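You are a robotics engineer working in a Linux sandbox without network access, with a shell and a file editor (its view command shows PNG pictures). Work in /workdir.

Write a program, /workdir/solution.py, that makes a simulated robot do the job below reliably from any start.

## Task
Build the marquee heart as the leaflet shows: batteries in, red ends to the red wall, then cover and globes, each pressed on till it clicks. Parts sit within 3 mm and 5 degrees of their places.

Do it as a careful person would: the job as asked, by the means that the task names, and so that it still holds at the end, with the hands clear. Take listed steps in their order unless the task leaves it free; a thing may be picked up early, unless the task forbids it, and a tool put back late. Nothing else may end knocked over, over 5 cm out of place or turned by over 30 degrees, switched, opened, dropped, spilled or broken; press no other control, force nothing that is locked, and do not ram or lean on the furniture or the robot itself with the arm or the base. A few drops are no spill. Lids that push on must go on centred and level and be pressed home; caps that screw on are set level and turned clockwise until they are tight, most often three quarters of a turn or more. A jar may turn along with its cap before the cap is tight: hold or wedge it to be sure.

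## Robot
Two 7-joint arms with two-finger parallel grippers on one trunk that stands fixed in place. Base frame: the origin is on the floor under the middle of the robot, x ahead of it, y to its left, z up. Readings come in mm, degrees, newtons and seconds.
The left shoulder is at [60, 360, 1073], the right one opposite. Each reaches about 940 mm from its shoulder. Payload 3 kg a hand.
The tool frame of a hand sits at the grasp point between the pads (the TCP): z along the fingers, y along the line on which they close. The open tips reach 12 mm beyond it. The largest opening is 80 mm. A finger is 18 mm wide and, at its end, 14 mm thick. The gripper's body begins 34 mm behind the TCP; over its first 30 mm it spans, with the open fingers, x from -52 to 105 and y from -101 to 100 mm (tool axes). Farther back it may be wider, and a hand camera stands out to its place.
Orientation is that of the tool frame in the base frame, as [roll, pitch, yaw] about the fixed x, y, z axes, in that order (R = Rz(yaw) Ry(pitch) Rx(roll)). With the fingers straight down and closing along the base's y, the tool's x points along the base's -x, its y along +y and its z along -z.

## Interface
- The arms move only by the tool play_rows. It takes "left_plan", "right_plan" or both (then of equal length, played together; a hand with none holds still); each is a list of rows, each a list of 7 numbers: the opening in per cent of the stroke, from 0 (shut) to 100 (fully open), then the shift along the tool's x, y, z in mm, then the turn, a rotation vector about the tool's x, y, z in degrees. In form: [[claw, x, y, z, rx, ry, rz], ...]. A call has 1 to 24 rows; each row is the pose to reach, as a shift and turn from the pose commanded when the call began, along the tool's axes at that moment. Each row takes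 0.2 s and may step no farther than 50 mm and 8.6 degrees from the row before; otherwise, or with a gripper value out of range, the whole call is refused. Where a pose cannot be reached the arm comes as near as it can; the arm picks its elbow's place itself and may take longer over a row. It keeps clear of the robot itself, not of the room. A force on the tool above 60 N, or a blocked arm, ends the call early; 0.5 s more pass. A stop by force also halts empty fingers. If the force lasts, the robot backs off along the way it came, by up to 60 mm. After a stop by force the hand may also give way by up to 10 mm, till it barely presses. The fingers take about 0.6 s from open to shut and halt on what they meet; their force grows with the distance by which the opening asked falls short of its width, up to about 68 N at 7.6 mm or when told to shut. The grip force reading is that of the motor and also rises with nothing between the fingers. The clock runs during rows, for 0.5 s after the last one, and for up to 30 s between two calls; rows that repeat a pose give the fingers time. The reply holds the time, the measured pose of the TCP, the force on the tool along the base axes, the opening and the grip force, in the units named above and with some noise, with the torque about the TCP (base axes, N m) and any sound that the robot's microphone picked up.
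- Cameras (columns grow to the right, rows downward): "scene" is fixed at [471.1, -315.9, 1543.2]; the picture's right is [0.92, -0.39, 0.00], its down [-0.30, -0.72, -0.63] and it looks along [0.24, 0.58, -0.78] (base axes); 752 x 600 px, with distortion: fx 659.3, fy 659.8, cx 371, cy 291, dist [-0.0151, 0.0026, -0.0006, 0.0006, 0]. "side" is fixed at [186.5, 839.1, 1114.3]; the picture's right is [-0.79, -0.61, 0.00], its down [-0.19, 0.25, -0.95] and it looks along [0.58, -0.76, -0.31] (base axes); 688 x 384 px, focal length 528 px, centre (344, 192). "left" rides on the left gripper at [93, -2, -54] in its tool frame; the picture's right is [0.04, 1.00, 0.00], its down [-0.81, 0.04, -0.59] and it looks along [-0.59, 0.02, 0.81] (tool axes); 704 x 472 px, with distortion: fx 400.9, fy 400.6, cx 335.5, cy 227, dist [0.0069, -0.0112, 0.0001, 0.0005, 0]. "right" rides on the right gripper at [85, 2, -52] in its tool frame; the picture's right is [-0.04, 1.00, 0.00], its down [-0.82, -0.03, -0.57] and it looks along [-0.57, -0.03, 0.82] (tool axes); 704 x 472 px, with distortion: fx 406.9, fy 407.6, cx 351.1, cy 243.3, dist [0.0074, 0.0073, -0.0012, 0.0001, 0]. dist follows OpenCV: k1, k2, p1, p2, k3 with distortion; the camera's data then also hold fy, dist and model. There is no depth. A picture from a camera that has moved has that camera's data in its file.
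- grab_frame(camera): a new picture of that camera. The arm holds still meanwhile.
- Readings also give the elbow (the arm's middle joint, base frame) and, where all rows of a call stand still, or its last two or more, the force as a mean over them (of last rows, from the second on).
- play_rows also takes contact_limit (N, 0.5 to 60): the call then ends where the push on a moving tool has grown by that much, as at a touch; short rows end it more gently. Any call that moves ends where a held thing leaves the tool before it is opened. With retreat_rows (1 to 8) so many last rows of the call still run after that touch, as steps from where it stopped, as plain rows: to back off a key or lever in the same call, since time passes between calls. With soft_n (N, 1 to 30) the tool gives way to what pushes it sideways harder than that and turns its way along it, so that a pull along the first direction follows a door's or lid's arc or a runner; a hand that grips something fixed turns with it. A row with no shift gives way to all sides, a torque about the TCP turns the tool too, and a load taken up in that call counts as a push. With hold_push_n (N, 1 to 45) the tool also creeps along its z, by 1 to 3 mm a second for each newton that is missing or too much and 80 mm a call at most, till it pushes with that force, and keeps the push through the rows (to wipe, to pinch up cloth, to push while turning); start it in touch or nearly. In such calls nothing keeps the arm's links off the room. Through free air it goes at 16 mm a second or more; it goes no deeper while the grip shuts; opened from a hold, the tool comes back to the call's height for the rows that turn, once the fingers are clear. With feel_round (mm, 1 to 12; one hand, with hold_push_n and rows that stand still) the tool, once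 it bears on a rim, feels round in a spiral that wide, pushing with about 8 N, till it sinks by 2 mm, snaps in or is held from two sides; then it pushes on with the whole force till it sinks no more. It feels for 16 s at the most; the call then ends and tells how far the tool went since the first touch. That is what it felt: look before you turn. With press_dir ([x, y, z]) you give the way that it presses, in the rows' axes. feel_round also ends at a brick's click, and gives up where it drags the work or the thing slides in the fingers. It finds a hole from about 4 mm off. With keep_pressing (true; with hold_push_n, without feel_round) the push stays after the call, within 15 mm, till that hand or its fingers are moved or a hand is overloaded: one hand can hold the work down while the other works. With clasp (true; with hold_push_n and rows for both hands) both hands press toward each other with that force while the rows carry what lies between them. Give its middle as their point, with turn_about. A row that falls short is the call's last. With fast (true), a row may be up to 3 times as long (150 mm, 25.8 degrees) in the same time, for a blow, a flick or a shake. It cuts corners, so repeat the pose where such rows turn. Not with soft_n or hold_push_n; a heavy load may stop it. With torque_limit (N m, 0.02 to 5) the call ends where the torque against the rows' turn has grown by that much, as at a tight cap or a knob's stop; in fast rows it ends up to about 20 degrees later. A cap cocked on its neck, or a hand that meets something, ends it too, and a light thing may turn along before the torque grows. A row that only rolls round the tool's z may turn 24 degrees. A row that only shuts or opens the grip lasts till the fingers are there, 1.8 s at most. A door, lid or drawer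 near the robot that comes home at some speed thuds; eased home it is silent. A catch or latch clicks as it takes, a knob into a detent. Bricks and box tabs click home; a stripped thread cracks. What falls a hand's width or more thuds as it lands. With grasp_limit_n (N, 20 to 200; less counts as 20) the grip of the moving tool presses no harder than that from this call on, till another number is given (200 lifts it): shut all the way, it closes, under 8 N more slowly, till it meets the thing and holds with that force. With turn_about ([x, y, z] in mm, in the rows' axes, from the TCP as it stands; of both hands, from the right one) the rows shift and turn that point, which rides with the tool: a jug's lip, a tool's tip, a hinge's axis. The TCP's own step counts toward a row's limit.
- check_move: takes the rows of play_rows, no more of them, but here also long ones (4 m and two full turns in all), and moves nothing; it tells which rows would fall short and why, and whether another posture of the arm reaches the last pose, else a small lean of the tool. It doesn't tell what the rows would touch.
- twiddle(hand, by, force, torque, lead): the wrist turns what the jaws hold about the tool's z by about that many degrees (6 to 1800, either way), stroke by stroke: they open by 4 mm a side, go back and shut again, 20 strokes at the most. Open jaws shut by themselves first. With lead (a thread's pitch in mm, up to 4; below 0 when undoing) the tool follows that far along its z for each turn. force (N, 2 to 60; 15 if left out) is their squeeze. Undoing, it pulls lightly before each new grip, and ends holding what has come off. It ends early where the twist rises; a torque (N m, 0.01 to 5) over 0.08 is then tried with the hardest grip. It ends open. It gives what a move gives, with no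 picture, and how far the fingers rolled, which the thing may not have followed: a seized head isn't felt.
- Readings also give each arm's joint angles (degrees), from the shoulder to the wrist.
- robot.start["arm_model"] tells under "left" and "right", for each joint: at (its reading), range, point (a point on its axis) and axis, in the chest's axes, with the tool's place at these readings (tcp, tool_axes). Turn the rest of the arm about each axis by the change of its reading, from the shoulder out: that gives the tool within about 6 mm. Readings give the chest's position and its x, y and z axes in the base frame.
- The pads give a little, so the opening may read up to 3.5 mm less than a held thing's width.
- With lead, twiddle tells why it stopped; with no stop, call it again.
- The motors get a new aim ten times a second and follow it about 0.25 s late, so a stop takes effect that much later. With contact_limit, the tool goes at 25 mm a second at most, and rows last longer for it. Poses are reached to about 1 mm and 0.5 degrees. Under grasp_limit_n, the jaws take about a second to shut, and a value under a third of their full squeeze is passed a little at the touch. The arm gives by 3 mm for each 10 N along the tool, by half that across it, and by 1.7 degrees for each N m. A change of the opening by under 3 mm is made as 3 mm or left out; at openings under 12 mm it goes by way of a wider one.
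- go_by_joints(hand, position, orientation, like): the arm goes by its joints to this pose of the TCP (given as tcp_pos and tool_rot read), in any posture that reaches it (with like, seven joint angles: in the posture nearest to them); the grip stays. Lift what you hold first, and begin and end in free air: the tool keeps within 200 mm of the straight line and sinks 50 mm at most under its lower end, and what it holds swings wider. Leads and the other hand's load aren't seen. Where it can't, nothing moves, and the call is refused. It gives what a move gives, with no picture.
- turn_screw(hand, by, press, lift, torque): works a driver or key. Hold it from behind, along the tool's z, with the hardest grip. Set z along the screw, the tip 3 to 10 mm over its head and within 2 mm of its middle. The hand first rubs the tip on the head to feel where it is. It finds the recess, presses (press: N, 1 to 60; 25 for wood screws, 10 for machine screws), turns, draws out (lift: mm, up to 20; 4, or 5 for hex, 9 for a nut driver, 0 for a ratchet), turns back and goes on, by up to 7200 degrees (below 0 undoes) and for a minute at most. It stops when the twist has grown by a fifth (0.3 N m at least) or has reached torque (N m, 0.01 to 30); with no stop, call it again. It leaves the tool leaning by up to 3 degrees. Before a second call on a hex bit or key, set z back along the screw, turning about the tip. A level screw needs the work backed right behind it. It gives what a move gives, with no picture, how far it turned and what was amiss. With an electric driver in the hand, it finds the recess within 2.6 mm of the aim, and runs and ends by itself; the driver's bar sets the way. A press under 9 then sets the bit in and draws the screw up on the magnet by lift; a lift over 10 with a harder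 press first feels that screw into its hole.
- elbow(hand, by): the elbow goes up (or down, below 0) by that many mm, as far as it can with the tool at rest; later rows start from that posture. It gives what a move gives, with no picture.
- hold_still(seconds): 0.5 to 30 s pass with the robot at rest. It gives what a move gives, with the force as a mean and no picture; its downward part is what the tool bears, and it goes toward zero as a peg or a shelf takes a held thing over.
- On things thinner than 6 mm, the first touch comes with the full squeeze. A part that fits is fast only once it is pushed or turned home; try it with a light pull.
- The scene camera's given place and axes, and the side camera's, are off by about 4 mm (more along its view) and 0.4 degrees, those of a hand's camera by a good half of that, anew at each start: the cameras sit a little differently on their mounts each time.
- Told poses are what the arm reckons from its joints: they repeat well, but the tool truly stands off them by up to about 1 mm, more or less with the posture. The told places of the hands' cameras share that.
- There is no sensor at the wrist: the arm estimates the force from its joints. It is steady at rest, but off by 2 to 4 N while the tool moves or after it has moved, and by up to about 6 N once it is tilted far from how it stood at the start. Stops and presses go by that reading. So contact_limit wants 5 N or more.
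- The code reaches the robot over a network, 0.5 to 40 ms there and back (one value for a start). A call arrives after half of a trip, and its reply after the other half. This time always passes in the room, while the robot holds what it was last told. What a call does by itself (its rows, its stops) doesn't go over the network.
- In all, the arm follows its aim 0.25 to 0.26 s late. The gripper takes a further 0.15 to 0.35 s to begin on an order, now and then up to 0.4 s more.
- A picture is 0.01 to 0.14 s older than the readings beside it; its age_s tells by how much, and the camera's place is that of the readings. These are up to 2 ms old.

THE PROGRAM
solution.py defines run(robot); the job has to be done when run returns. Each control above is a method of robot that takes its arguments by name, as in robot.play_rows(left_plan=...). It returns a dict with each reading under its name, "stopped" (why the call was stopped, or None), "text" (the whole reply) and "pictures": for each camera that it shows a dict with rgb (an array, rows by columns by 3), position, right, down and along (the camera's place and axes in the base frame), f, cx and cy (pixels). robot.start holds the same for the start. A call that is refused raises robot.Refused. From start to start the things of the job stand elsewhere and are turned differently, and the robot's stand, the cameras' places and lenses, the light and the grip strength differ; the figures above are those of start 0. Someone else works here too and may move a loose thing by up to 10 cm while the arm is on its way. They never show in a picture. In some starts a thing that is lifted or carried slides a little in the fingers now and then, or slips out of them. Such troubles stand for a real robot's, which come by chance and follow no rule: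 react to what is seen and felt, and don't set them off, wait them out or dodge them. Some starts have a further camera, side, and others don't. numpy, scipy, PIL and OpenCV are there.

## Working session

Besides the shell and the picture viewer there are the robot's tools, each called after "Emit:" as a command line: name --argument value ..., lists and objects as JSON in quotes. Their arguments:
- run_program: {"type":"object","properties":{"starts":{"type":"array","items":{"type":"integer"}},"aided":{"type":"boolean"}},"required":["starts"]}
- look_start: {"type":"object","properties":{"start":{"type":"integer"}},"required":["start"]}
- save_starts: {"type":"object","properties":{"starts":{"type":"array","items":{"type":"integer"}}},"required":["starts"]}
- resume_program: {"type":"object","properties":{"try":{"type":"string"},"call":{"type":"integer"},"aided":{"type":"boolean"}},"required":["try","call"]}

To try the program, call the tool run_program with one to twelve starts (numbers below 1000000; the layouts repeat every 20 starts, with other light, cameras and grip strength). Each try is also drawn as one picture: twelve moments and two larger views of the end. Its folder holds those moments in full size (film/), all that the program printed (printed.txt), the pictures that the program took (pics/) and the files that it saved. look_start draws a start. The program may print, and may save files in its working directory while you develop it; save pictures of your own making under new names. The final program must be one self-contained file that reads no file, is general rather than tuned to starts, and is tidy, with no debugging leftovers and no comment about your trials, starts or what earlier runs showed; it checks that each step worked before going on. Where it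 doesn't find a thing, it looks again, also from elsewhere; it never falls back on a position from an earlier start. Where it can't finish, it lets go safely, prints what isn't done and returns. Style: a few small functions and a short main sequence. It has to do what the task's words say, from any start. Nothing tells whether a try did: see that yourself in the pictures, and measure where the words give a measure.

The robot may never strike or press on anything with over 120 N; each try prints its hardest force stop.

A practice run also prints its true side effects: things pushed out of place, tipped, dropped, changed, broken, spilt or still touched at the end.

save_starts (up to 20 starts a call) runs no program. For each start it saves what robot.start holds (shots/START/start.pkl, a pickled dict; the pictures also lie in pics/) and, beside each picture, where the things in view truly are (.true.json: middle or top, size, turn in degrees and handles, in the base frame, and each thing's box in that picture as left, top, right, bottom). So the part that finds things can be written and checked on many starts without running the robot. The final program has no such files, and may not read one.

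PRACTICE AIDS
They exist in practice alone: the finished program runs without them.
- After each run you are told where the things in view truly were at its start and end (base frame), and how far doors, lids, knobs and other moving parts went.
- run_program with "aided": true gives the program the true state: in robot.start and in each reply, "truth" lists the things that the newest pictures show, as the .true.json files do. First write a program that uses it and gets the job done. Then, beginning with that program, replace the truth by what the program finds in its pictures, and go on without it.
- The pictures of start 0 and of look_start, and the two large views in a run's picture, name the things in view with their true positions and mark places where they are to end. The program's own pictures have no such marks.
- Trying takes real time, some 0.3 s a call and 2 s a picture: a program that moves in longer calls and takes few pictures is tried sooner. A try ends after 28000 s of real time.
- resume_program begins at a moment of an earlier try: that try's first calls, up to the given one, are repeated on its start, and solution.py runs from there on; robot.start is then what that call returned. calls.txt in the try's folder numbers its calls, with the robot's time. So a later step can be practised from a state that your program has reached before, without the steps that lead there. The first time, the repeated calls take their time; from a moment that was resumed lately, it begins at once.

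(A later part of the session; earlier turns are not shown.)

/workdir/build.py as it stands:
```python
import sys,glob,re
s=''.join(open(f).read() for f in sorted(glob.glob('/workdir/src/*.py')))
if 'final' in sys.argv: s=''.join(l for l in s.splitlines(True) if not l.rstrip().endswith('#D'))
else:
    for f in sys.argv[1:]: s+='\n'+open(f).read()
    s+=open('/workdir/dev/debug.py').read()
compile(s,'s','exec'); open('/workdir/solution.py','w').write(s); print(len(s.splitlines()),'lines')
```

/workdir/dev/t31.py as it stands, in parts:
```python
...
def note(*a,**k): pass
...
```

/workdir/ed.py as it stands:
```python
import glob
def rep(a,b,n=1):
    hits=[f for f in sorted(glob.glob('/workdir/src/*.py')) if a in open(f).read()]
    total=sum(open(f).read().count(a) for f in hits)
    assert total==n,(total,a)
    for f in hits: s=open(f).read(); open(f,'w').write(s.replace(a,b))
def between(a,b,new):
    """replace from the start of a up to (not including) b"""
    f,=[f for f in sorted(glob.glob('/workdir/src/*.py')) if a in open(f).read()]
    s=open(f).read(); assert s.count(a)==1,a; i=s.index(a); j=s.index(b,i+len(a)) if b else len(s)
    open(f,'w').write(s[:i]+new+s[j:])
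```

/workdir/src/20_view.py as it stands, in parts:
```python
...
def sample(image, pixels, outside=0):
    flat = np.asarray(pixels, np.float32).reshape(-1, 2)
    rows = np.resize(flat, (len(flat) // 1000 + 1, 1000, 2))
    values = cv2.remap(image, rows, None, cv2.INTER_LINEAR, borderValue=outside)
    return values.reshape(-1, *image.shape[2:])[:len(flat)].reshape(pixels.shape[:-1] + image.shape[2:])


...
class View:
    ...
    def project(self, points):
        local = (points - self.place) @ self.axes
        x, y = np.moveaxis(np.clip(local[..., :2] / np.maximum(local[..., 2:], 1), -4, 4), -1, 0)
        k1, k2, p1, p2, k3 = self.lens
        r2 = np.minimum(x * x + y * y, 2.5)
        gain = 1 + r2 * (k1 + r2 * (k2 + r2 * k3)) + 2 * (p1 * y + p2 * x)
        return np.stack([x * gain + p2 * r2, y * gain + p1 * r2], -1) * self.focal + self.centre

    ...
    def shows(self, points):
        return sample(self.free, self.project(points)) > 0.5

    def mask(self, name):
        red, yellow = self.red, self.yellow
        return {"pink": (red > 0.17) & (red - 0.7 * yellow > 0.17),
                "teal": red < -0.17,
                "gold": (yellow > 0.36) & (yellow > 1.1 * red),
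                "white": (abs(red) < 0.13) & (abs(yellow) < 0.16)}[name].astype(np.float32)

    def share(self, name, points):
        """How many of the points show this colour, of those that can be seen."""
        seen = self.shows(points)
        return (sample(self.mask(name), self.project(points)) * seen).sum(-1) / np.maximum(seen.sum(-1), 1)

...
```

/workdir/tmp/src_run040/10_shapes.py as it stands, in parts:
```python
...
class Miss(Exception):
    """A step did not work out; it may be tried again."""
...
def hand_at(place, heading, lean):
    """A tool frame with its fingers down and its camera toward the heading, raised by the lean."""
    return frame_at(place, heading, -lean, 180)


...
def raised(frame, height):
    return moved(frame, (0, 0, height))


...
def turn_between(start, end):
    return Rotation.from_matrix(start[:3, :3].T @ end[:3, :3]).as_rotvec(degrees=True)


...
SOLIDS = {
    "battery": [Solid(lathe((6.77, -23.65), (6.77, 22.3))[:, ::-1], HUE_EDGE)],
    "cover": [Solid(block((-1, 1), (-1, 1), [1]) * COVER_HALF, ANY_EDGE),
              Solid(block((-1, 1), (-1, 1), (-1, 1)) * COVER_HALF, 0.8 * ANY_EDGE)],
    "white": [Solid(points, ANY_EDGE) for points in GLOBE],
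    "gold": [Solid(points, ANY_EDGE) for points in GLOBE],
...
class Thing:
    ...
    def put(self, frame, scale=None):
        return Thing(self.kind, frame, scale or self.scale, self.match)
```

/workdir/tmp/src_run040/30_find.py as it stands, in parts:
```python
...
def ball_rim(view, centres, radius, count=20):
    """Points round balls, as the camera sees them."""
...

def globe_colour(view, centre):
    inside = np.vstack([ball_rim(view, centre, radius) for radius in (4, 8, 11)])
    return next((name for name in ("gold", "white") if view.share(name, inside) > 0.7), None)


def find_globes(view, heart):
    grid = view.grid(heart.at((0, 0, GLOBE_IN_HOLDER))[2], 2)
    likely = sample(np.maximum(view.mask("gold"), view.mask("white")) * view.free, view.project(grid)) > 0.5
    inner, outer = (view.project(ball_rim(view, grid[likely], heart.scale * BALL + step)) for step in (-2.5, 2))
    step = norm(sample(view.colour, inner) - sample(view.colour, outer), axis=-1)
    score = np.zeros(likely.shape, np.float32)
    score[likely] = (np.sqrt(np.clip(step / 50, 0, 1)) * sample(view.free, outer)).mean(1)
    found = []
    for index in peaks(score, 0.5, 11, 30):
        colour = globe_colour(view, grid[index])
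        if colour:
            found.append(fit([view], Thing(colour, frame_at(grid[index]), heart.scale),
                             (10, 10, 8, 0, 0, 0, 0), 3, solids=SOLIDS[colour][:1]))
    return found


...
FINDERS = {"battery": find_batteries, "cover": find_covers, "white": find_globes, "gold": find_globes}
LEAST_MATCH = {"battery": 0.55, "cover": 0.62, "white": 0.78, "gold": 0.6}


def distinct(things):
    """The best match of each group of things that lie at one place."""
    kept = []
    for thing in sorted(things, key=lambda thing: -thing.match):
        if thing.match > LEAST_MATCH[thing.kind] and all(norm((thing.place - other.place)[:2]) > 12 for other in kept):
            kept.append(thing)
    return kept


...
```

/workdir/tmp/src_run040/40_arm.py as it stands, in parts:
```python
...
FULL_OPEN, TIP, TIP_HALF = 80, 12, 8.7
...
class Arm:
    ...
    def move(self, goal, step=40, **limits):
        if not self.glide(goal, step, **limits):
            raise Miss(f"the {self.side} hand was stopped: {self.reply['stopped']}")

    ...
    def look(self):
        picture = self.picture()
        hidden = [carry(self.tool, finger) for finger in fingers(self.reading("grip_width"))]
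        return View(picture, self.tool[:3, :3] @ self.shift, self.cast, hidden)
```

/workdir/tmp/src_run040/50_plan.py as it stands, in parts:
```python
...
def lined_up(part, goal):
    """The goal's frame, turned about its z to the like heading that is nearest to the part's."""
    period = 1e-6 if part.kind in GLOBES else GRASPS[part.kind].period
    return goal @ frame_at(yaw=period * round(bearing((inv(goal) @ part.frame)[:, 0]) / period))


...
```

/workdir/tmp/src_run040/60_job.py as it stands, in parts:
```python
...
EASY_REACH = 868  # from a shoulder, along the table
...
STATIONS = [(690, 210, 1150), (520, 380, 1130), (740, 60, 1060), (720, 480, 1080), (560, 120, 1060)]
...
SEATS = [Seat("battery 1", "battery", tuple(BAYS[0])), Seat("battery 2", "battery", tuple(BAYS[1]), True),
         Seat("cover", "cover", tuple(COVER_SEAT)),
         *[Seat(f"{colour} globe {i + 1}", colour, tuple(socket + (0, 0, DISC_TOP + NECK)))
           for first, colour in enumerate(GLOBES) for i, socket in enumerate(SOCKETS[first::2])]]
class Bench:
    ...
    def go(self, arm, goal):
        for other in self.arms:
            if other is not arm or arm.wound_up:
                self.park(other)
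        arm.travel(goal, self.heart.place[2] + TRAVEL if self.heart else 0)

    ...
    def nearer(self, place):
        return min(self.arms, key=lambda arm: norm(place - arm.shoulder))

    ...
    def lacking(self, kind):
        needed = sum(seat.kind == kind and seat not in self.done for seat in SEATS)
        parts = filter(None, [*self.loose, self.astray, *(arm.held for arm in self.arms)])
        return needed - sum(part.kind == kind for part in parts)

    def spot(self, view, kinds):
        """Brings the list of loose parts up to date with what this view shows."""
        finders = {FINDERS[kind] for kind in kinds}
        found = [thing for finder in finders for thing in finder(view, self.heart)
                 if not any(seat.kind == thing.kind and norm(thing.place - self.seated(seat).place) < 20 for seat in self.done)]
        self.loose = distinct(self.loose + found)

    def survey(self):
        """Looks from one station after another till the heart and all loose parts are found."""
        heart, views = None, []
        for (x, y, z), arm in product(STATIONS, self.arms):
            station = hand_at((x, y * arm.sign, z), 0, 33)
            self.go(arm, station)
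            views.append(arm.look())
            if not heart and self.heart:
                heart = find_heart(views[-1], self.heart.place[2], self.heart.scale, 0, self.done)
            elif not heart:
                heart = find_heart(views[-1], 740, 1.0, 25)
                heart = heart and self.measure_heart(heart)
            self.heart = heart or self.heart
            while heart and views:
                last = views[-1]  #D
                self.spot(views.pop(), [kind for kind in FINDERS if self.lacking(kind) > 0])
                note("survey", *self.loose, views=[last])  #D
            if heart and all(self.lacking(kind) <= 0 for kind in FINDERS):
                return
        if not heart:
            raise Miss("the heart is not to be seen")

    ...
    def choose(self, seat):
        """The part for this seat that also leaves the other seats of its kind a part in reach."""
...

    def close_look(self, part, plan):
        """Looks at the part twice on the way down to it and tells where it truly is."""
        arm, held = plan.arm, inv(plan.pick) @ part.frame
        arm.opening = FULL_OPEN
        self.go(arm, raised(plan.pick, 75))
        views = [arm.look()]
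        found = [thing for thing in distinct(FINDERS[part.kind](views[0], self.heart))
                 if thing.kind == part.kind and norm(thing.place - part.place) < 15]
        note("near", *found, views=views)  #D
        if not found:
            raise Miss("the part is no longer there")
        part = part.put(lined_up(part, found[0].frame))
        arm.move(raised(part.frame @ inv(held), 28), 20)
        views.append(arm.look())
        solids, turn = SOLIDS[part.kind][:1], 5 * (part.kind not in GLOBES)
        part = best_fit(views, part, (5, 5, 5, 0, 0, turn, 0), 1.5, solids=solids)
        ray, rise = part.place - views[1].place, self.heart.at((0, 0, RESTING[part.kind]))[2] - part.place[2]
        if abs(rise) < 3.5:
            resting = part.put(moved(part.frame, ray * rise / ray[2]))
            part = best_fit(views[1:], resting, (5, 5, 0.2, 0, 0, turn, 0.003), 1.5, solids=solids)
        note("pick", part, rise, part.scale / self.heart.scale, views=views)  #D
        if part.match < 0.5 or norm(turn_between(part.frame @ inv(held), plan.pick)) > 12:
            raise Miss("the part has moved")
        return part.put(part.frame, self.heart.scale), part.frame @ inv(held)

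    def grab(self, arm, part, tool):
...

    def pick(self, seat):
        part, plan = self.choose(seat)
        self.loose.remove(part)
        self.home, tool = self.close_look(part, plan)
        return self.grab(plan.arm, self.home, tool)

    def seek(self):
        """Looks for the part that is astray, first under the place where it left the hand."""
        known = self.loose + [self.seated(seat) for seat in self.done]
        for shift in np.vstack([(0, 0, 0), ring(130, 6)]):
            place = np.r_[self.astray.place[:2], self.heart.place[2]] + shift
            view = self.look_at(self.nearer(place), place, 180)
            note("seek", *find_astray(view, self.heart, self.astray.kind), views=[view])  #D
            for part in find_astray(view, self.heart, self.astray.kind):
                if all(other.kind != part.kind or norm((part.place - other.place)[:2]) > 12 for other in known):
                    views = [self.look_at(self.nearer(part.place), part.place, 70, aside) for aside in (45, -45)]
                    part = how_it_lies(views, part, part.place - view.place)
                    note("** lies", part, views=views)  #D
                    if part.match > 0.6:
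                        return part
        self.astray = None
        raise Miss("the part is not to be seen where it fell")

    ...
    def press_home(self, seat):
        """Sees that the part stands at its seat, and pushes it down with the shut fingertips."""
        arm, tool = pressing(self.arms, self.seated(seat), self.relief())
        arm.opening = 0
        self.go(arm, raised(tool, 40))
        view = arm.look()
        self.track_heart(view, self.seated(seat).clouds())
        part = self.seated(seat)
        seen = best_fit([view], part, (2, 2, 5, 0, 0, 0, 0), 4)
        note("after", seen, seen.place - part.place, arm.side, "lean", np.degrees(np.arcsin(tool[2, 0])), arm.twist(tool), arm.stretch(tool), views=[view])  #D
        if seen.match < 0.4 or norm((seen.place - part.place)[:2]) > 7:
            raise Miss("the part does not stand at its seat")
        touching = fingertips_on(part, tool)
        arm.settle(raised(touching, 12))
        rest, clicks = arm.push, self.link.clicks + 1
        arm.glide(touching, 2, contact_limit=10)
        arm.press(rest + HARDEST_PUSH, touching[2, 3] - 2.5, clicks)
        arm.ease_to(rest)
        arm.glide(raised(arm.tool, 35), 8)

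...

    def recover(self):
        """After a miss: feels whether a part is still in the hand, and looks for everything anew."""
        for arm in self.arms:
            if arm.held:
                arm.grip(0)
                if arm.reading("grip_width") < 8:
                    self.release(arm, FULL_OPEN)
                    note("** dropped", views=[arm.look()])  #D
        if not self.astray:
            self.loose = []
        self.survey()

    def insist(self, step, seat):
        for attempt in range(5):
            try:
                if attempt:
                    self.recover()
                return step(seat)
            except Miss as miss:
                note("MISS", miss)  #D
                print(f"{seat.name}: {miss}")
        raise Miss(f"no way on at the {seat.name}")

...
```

View /workdir/tmp/a.png

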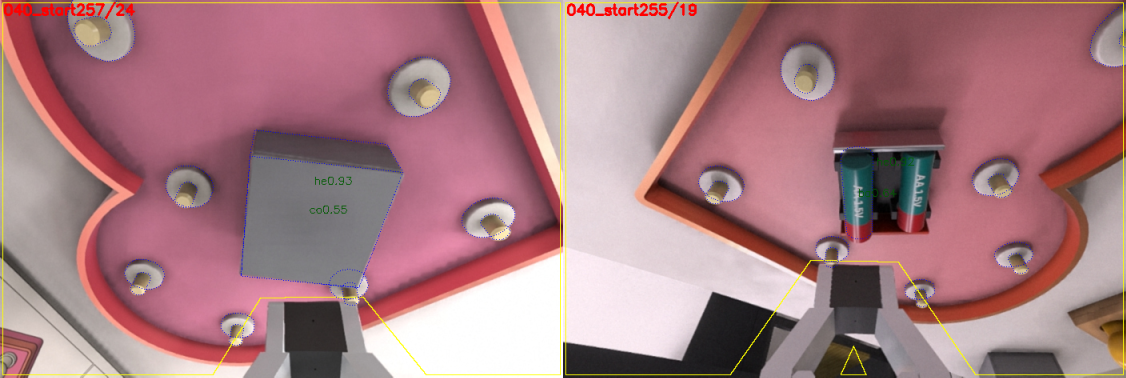

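```bash
cd /workdir && grep -h " seek " runs/03[789]*/notes.txt runs/040*/notes.txt | grep -o "gold[^m]*m0.[0-9]*" | awk '{print $NF}' | sort | uniq -c | tr '\n' ' '; python3 - <<'E'
from ed import *
rep('"white": 0.78, "gold": 0.6}','"white": 0.78, "gold": 0.73}')
rep('def distinct(things):','def distinct(things, lenience=0.0):')
rep('''        if thing.match > LEAST_MATCH[thing.kind] and all(norm((thing.place - other.place)[:2]) > 12 for other in kept):
''','''        if thing.match + lenience > LEAST_MATCH[thing.kind] and all(apart(thing, other) > 12 for other in kept):
''')
rep('''        return Thing(self.kind, frame, scale or self.scale, self.match)

''','''        return Thing(self.kind, frame, scale or self.scale, self.match)


def apart(thing, other):
    """The distance along the table."""
    return norm((thing.place - other.place)[:2])

''')
rep("norm((part.place - other.place)[:2]) > 12","apart(part, other) > 12")
rep("seen.match < 0.4 or norm((seen.place - part.place)[:2]) > 7","seen.match < 0.3 or apart(seen, part) > 7")
between("    def close_look(self, part, plan):","        solids, turn = SOLIDS[part.kind][:1]",'''    def sight(self, part, plan):
        """Looks for the part from above its place, then from higher up; gives it and that view."""
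        plan.arm.opening = FULL_OPEN
        for height in (75, 140):
            self.go(plan.arm, raised(plan.pick, height))
            view = plan.arm.look()
            note("near", *[t for t in distinct(FINDERS[part.kind](view, self.heart), 0.1) if t.kind == part.kind and apart(t, part) < 15], "** higher" * (height > 75), views=[view])  #D
            for thing in distinct(FINDERS[part.kind](view, self.heart), 0.1):
                if thing.kind == part.kind and norm(thing.place - part.place) < 15:
                    return part.put(lined_up(part, thing.frame)), view
        raise Miss("the part is no longer there")

    def close_look(self, arm, part, held, view):
        """Adds a view from just above the part and tells where it truly is."""
        arm.move(raised(part.frame @ inv(held), 28), 20)
        views = [view, arm.look()]
''')
rep('''        if part.match < 0.5 or norm(turn_between(part.frame @ inv(held), plan.pick)) > 12:
            raise Miss("the part has moved")
        return part.put(part.frame, self.heart.scale), part.frame @ inv(held)
''','''        if part.match < 0.5:
            raise Miss("the part has moved")
        return part.put(part.frame, self.heart.scale)
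''')
between("    def pick(self, seat):","    def seek(self):",'''    def pick(self, seat):
        """Takes a part for this seat; plans anew if from near it is seen to lie another way."""
        for _ in range(3):
            part, plan = self.choose(seat)
            self.loose.remove(part)
            seen, view = self.sight(part, plan)
            if norm(turn_between(part.frame, seen.frame)) < 12:
                held = inv(plan.pick) @ part.frame
                self.home = self.close_look(plan.arm, seen, held, view)
                return self.grab(plan.arm, self.home, self.home.frame @ inv(held))
            note("** turned")  #D
            self.loose.insert(0, seen)
        raise Miss("it is not clear which way the part lies")

''')
between("    def spot(self, view, kinds):","            station = hand_at",'''    def spot(self, view):
        """Adds the loose parts in reach that this view shows."""
        finders = {FINDERS[seat.kind] for seat in SEATS if seat not in self.done}
        seated = [self.seated(seat) for seat in self.done]
        found = [thing for finder in finders for thing in finder(view, self.heart)
                 if norm((thing.place - self.nearer(thing.place).shoulder)[:2]) < EASY_REACH + 40
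                 and all(other.kind != thing.kind or apart(thing, other) > 20 for other in seated)]
        self.loose = distinct(self.loose + found)

    def survey(self, least=0):
        """Looks from that many stations, and from more till the heart and all loose parts are found."""
        heart, views = None, []
        for count, ((x, y, z), arm) in enumerate(product(STATIONS, self.arms), 1):
''')
rep('''            station = hand_at((x, y * arm.sign, z), 0, 33)
            self.go(arm, station)
''','''            self.go(arm, hand_at((x, y * arm.sign, z), 0, 33))
''')
rep("self.spot(views.pop(), [kind for kind in FINDERS if self.lacking(kind) > 0])","self.spot(views.pop())")
rep("if heart and all(self.lacking(kind) <= 0","if heart and count >= least and all(self.lacking(kind) <= 0")
rep("def recover(self):","def recover(self, misses):")
rep('''            self.loose = []
        self.survey()
''','''            self.loose = []
        self.survey(3 * (misses - 1))
''')
rep('''        for attempt in range(5):
            try:
                if attempt:
                    self.recover()''','''        for misses in range(5):
            try:
                if misses:
                    self.recover(misses)''')
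E
python3 build.py; sed -n '/def spot/,/def relief/p' src/60_job.py
```

```text
      1 m0.62       1 m0.67       1 m0.68       1 m0.69       2 m0.70       1 m0.76       1 m0.81       1 m0.85       1 m0.86       1 m0.88       1 m0.89       1 m0.90       1 m0.91       1 m0.94       1 m0.96       2 m0.98 1239 lines
    def spot(self, view):
        """Adds the loose parts in reach that this view shows."""
        finders = {FINDERS[seat.kind] for seat in SEATS if seat not in self.done}
        seated = [self.seated(seat) for seat in self.done]
        found = [thing for finder in finders for thing in finder(view, self.heart)
                 if norm((thing.place - self.nearer(thing.place).shoulder)[:2]) < EASY_REACH + 40
                 and all(other.kind != thing.kind or apart(thing, other) > 20 for other in seated)]
        self.loose = distinct(self.loose + found)

    def survey(self, least=0):
        """Looks from that many stations, and from more till the heart and all loose parts are found."""
        heart, views = None, []
        for count, ((x, y, z), arm) in enumerate(product(STATIONS, self.arms), 1):
            self.go(arm, hand_at((x, y * arm.sign, z), 0, 33))
            views.append(arm.look())
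            if not heart and self.heart:
                heart = find_heart(views[-1], self.heart.place[2], self.heart.scale, 0, self.done)
            elif not heart:
                heart = find_heart(views[-1], 740, 1.0, 25)
                heart = heart and self.measure_heart(heart)
            self.heart = heart or self.heart
            while heart and views:
                last = views[-1]  #D
                self.spot(views.pop())
                note("survey", *self.loose, views=[last])  #D
            if heart and count >= least and all(self.lacking(kind) <= 0 for kind in FINDERS):
                return
        if not heart:
            raise Miss("the heart is not to be seen")

    def relief(self, without=None):
```

```bash
cd /workdir && grep -h " seek .*gold" runs/03[789]*/notes.txt | cut -c1-230 | head -8; python3 - <<'E'
from ed import *
between("    def spot(self, view):","    def survey(",'''    def spot(self, view):
        """Adds the loose parts in reach that this view shows, unless one of their kind is astray."""
        kinds = {seat.kind for seat in SEATS if seat not in self.done} - {self.astray and self.astray.kind}
        seated = [self.seated(seat) for seat in self.done]
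        found = [thing for finder in {FINDERS[kind] for kind in kinds} for thing in finder(view, self.heart)
                 if thing.kind in kinds and norm((thing.place - self.nearer(thing.place).shoulder)[:2]) < EASY_REACH + 40
                 and all(other.kind != thing.kind or apart(thing, other) > 20 for other in seated)]
        self.loose = distinct(self.loose + found)

''')
E
python3 build.py; export OMP_NUM_THREADS=1 OPENBLAS_NUM_THREADS=1; for a in "8 0.75" "-8 0.75"; do python3 dev/t36.py x $a 2 | grep -v "false" | cut -c1-100; done
```

```text
c694 t948 seek gold[837.7 -29.6 775.9] y-0.0 m1.00 err[-0.27 -1.6 3.8] gold[778.1 -24.0 776.0] y-0.0 m1.00 err[1.06 -1.00 3.9] gold[727.8 -87.9 777.5] y0.0 m0.81 err[0.78 -4.9 -4.6] #104
c723 t1000 seek gold[778.8 -24.6 775.2] y0.0 m1.00 err[1.8 -1.6 3.1] gold[838.6 -30.1 775.3] y0.0 m1.00 err[0.62 -2.1 3.2] gold[701.2 -161.7 792.2] y-0.0 m0.89 err[-2.8 -1.7 -1.9] #107
c821 t1131 seek gold[635.2 -163.5 781.8] y-0.0 m0.90 err[2.2 0.49 -0.24] #123
c965 t1336 seek gold[920.9 -114.8 759.9] y-0.0 m0.98 err[2.9 -5.8 0.85] gold[912.9 -123.8 795.3] y-0.0 m0.76 err[-5.1 -14.8 36.2] #150
c974 t1347 seek gold[922.2 -114.4 759.0] y-0.0 m0.96 err[4.2 -5.4 -0.12] gold[1014.8 -74.8 781.6] y-0.0 m0.70 err[96.8 34.2 22.5] #153
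c983 t1356 seek gold[921.4 -112.2 761.1] y-0.0 m0.86 err[3.4 -3.2 2.1] gold[1021.8 -124.0 796.8] y0.0 m0.62 err[103.8 -15.0 37.7] #156
c992 t1367 seek gold[918.4 -112.6 761.8] y-0.0 m0.88 err[0.38 -3.6 2.7] #159
c995 t1372 seek gold[691.9 -265.4 784.8] y0.0 m0.98 err[0.91 0.62 2.7] gold[632.7 -163.5 780.0] y-0.0 m0.85 err[-0.29 0.49 -2.1] #160
1239 lines
['x', '8', '0.75', '2'] 22
battery true    44 0.85(28_228) 0.89(28_228) 0.89(34_248) 0.91(34_244) 0.91(22_227)
battery near    22 0.55(34_238/43) 0.82(34_242/20) 0.87(40_253/15) 0.89(28_230/15) 0.92(34_240/14)
cover   true    22 0.67(40_255) 0.69(40_249) 0.71(34_246) 0.74(40_239) 0.75(22_225)
cover   near    21 0.66(28_201/20) 0.72(34_246/20) 0.74(40_251/20) 0.78(40_257/20) 0.80(40_253/20)
white   true    88 0.85(34_242) 0.92(34_248) 0.96(34_248) 0.96(34_240) 1.00(40_257)
white   near    20 0.92(40_255/41) 1.00(40_257/38) 1.00(40_253/36) 1.00(40_251/39) 1.00(40_249/38)
gold    true    88 0.81(34_240) 0.92(40_255) 0.92(34_242) 0.92(34_240) 0.93(28_201)
gold    near    20 0.93(34_244/60) 0.95(40_255/57) 0.95(28_232/57) 0.96(40_253/52) 0.97(22_219/60)
heart   true    22 0.94(40_239) 0.95(40_255) 0.95(22_214) 0.96(40_249) 0.97(40_253)
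['x', '-8', '0.75', '2'] 22
battery true    44 0.89(28_228) 0.89(28_228) 0.89(34_248) 0.91(22_227) 0.94(40_251)
battery near    22 0.54(34_238/43) 0.82(34_242/20) 0.87(40_253/15) 0.92(34_240/14) 0.92(28_230/15)
cover   true    22 0.67(40_255) 0.69(40_249) 0.70(34_246) 0.72(22_225) 0.73(34_238)
cover   near    21 0.66(28_201/20) 0.71(34_246/20) 0.74(40_251/20) 0.78(40_257/20) 0.80(40_253/20)
white   true    88 0.85(34_242) 0.96(34_248) 0.96(34_248) 0.96(34_240) 1.00(40_257)
white   near    20 0.92(40_255/41) 1.00(40_257/38) 1.00(40_253/36) 1.00(40_251/39) 1.00(40_249/38)
gold    true    88 0.00(40_249) 0.00(28_230) 0.81(34_240) 0.92(40_255) 0.92(34_248)
gold    near    20 0.00(40_249/56) 0.92(40_255/57) 0.94(28_232/57) 0.94(22_219/60) 0.94(34_244/60)
heart   true    22 0.81(22_214) 0.84(40_249) 0.85(34_246) 0.85(22_227) 0.86(28_234)
```

```bash
cd /workdir && python3 - <<'E'
from ed import *
rep('''(yellow > 0.36) & (yellow > 1.1 * red)''','''(yellow > 0.25) & (yellow > 0.7 * red)''')
between("def globe_colour(","def find_globes(",'''def globe_colour(view, centre):
    """White, gold or None; unlike a patch of the wooden holder, gold is yellower than what is round it."""
    inside = np.vstack([ball_rim(view, centre, radius) for radius in (4, 8, 11)])
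    within, around = (sample(view.yellow, view.project(points)) for points in (inside, ball_rim(view, centre, 19)))
    if view.share("gold", inside) > 0.7 and np.median(within) > np.percentile(around, 70) + 0.12:
        return "gold"
    return "white" if view.share("white", inside) > 0.7 else None


''')
E
python3 build.py; export OMP_NUM_THREADS=1 OPENBLAS_NUM_THREADS=1; python3 dev/t36.py x 0 1 | grep  "gold\|white" | cut -c1-120; python3 dev/t36.py x -8 0.75 2 | grep  "gold" | cut -c1-120
```

```text
1243 lines
white   true   176 0.81(40_242) 0.89(34_242) 0.89(40_252) 0.92(28_118) 0.96(34_248)
white   near    42 0.92(28_204/41) 0.93(22_204/89) 0.94(40_255/41) 0.94(28_231/40) 0.95(40_254/35)
white   false  419 0.92(34_246) 0.80(34_246) 0.79(34_237) 0.79(28_231) 0.76(28_233)
gold    true   176 0.79(22_226) 0.83(22_226) 0.88(34_240) 0.88(40_242) 0.88(34_242)
gold    near    41 0.91(28_235/52) 0.91(40_252/51) 0.92(22_226/54) 0.92(40_255/57) 0.92(40_242/59)
gold    false   79 0.73(28_204) 0.71(28_229) 0.71(28_229) 0.70(40_257) 0.69(28_228)
gold    true    88 0.81(34_240) 0.92(40_255) 0.92(34_248) 0.92(34_242) 0.93(28_201)
gold    near    20 0.92(40_255/57) 0.94(28_232/57) 0.94(22_219/60) 0.94(34_244/60) 0.96(40_253/52)
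gold    false    3 0.67(34_244) 0.62(40_251) 0.50(34_244)
```

```bash
cd /workdir && python3 - <<'E'
from ed import *
rep('"white": 0.78, "gold": 0.73}','"white": 0.78, "gold": 0.78}')
E
python3 build.py; cp -r src tmp/src_run041
```

```text
1243 lines
```

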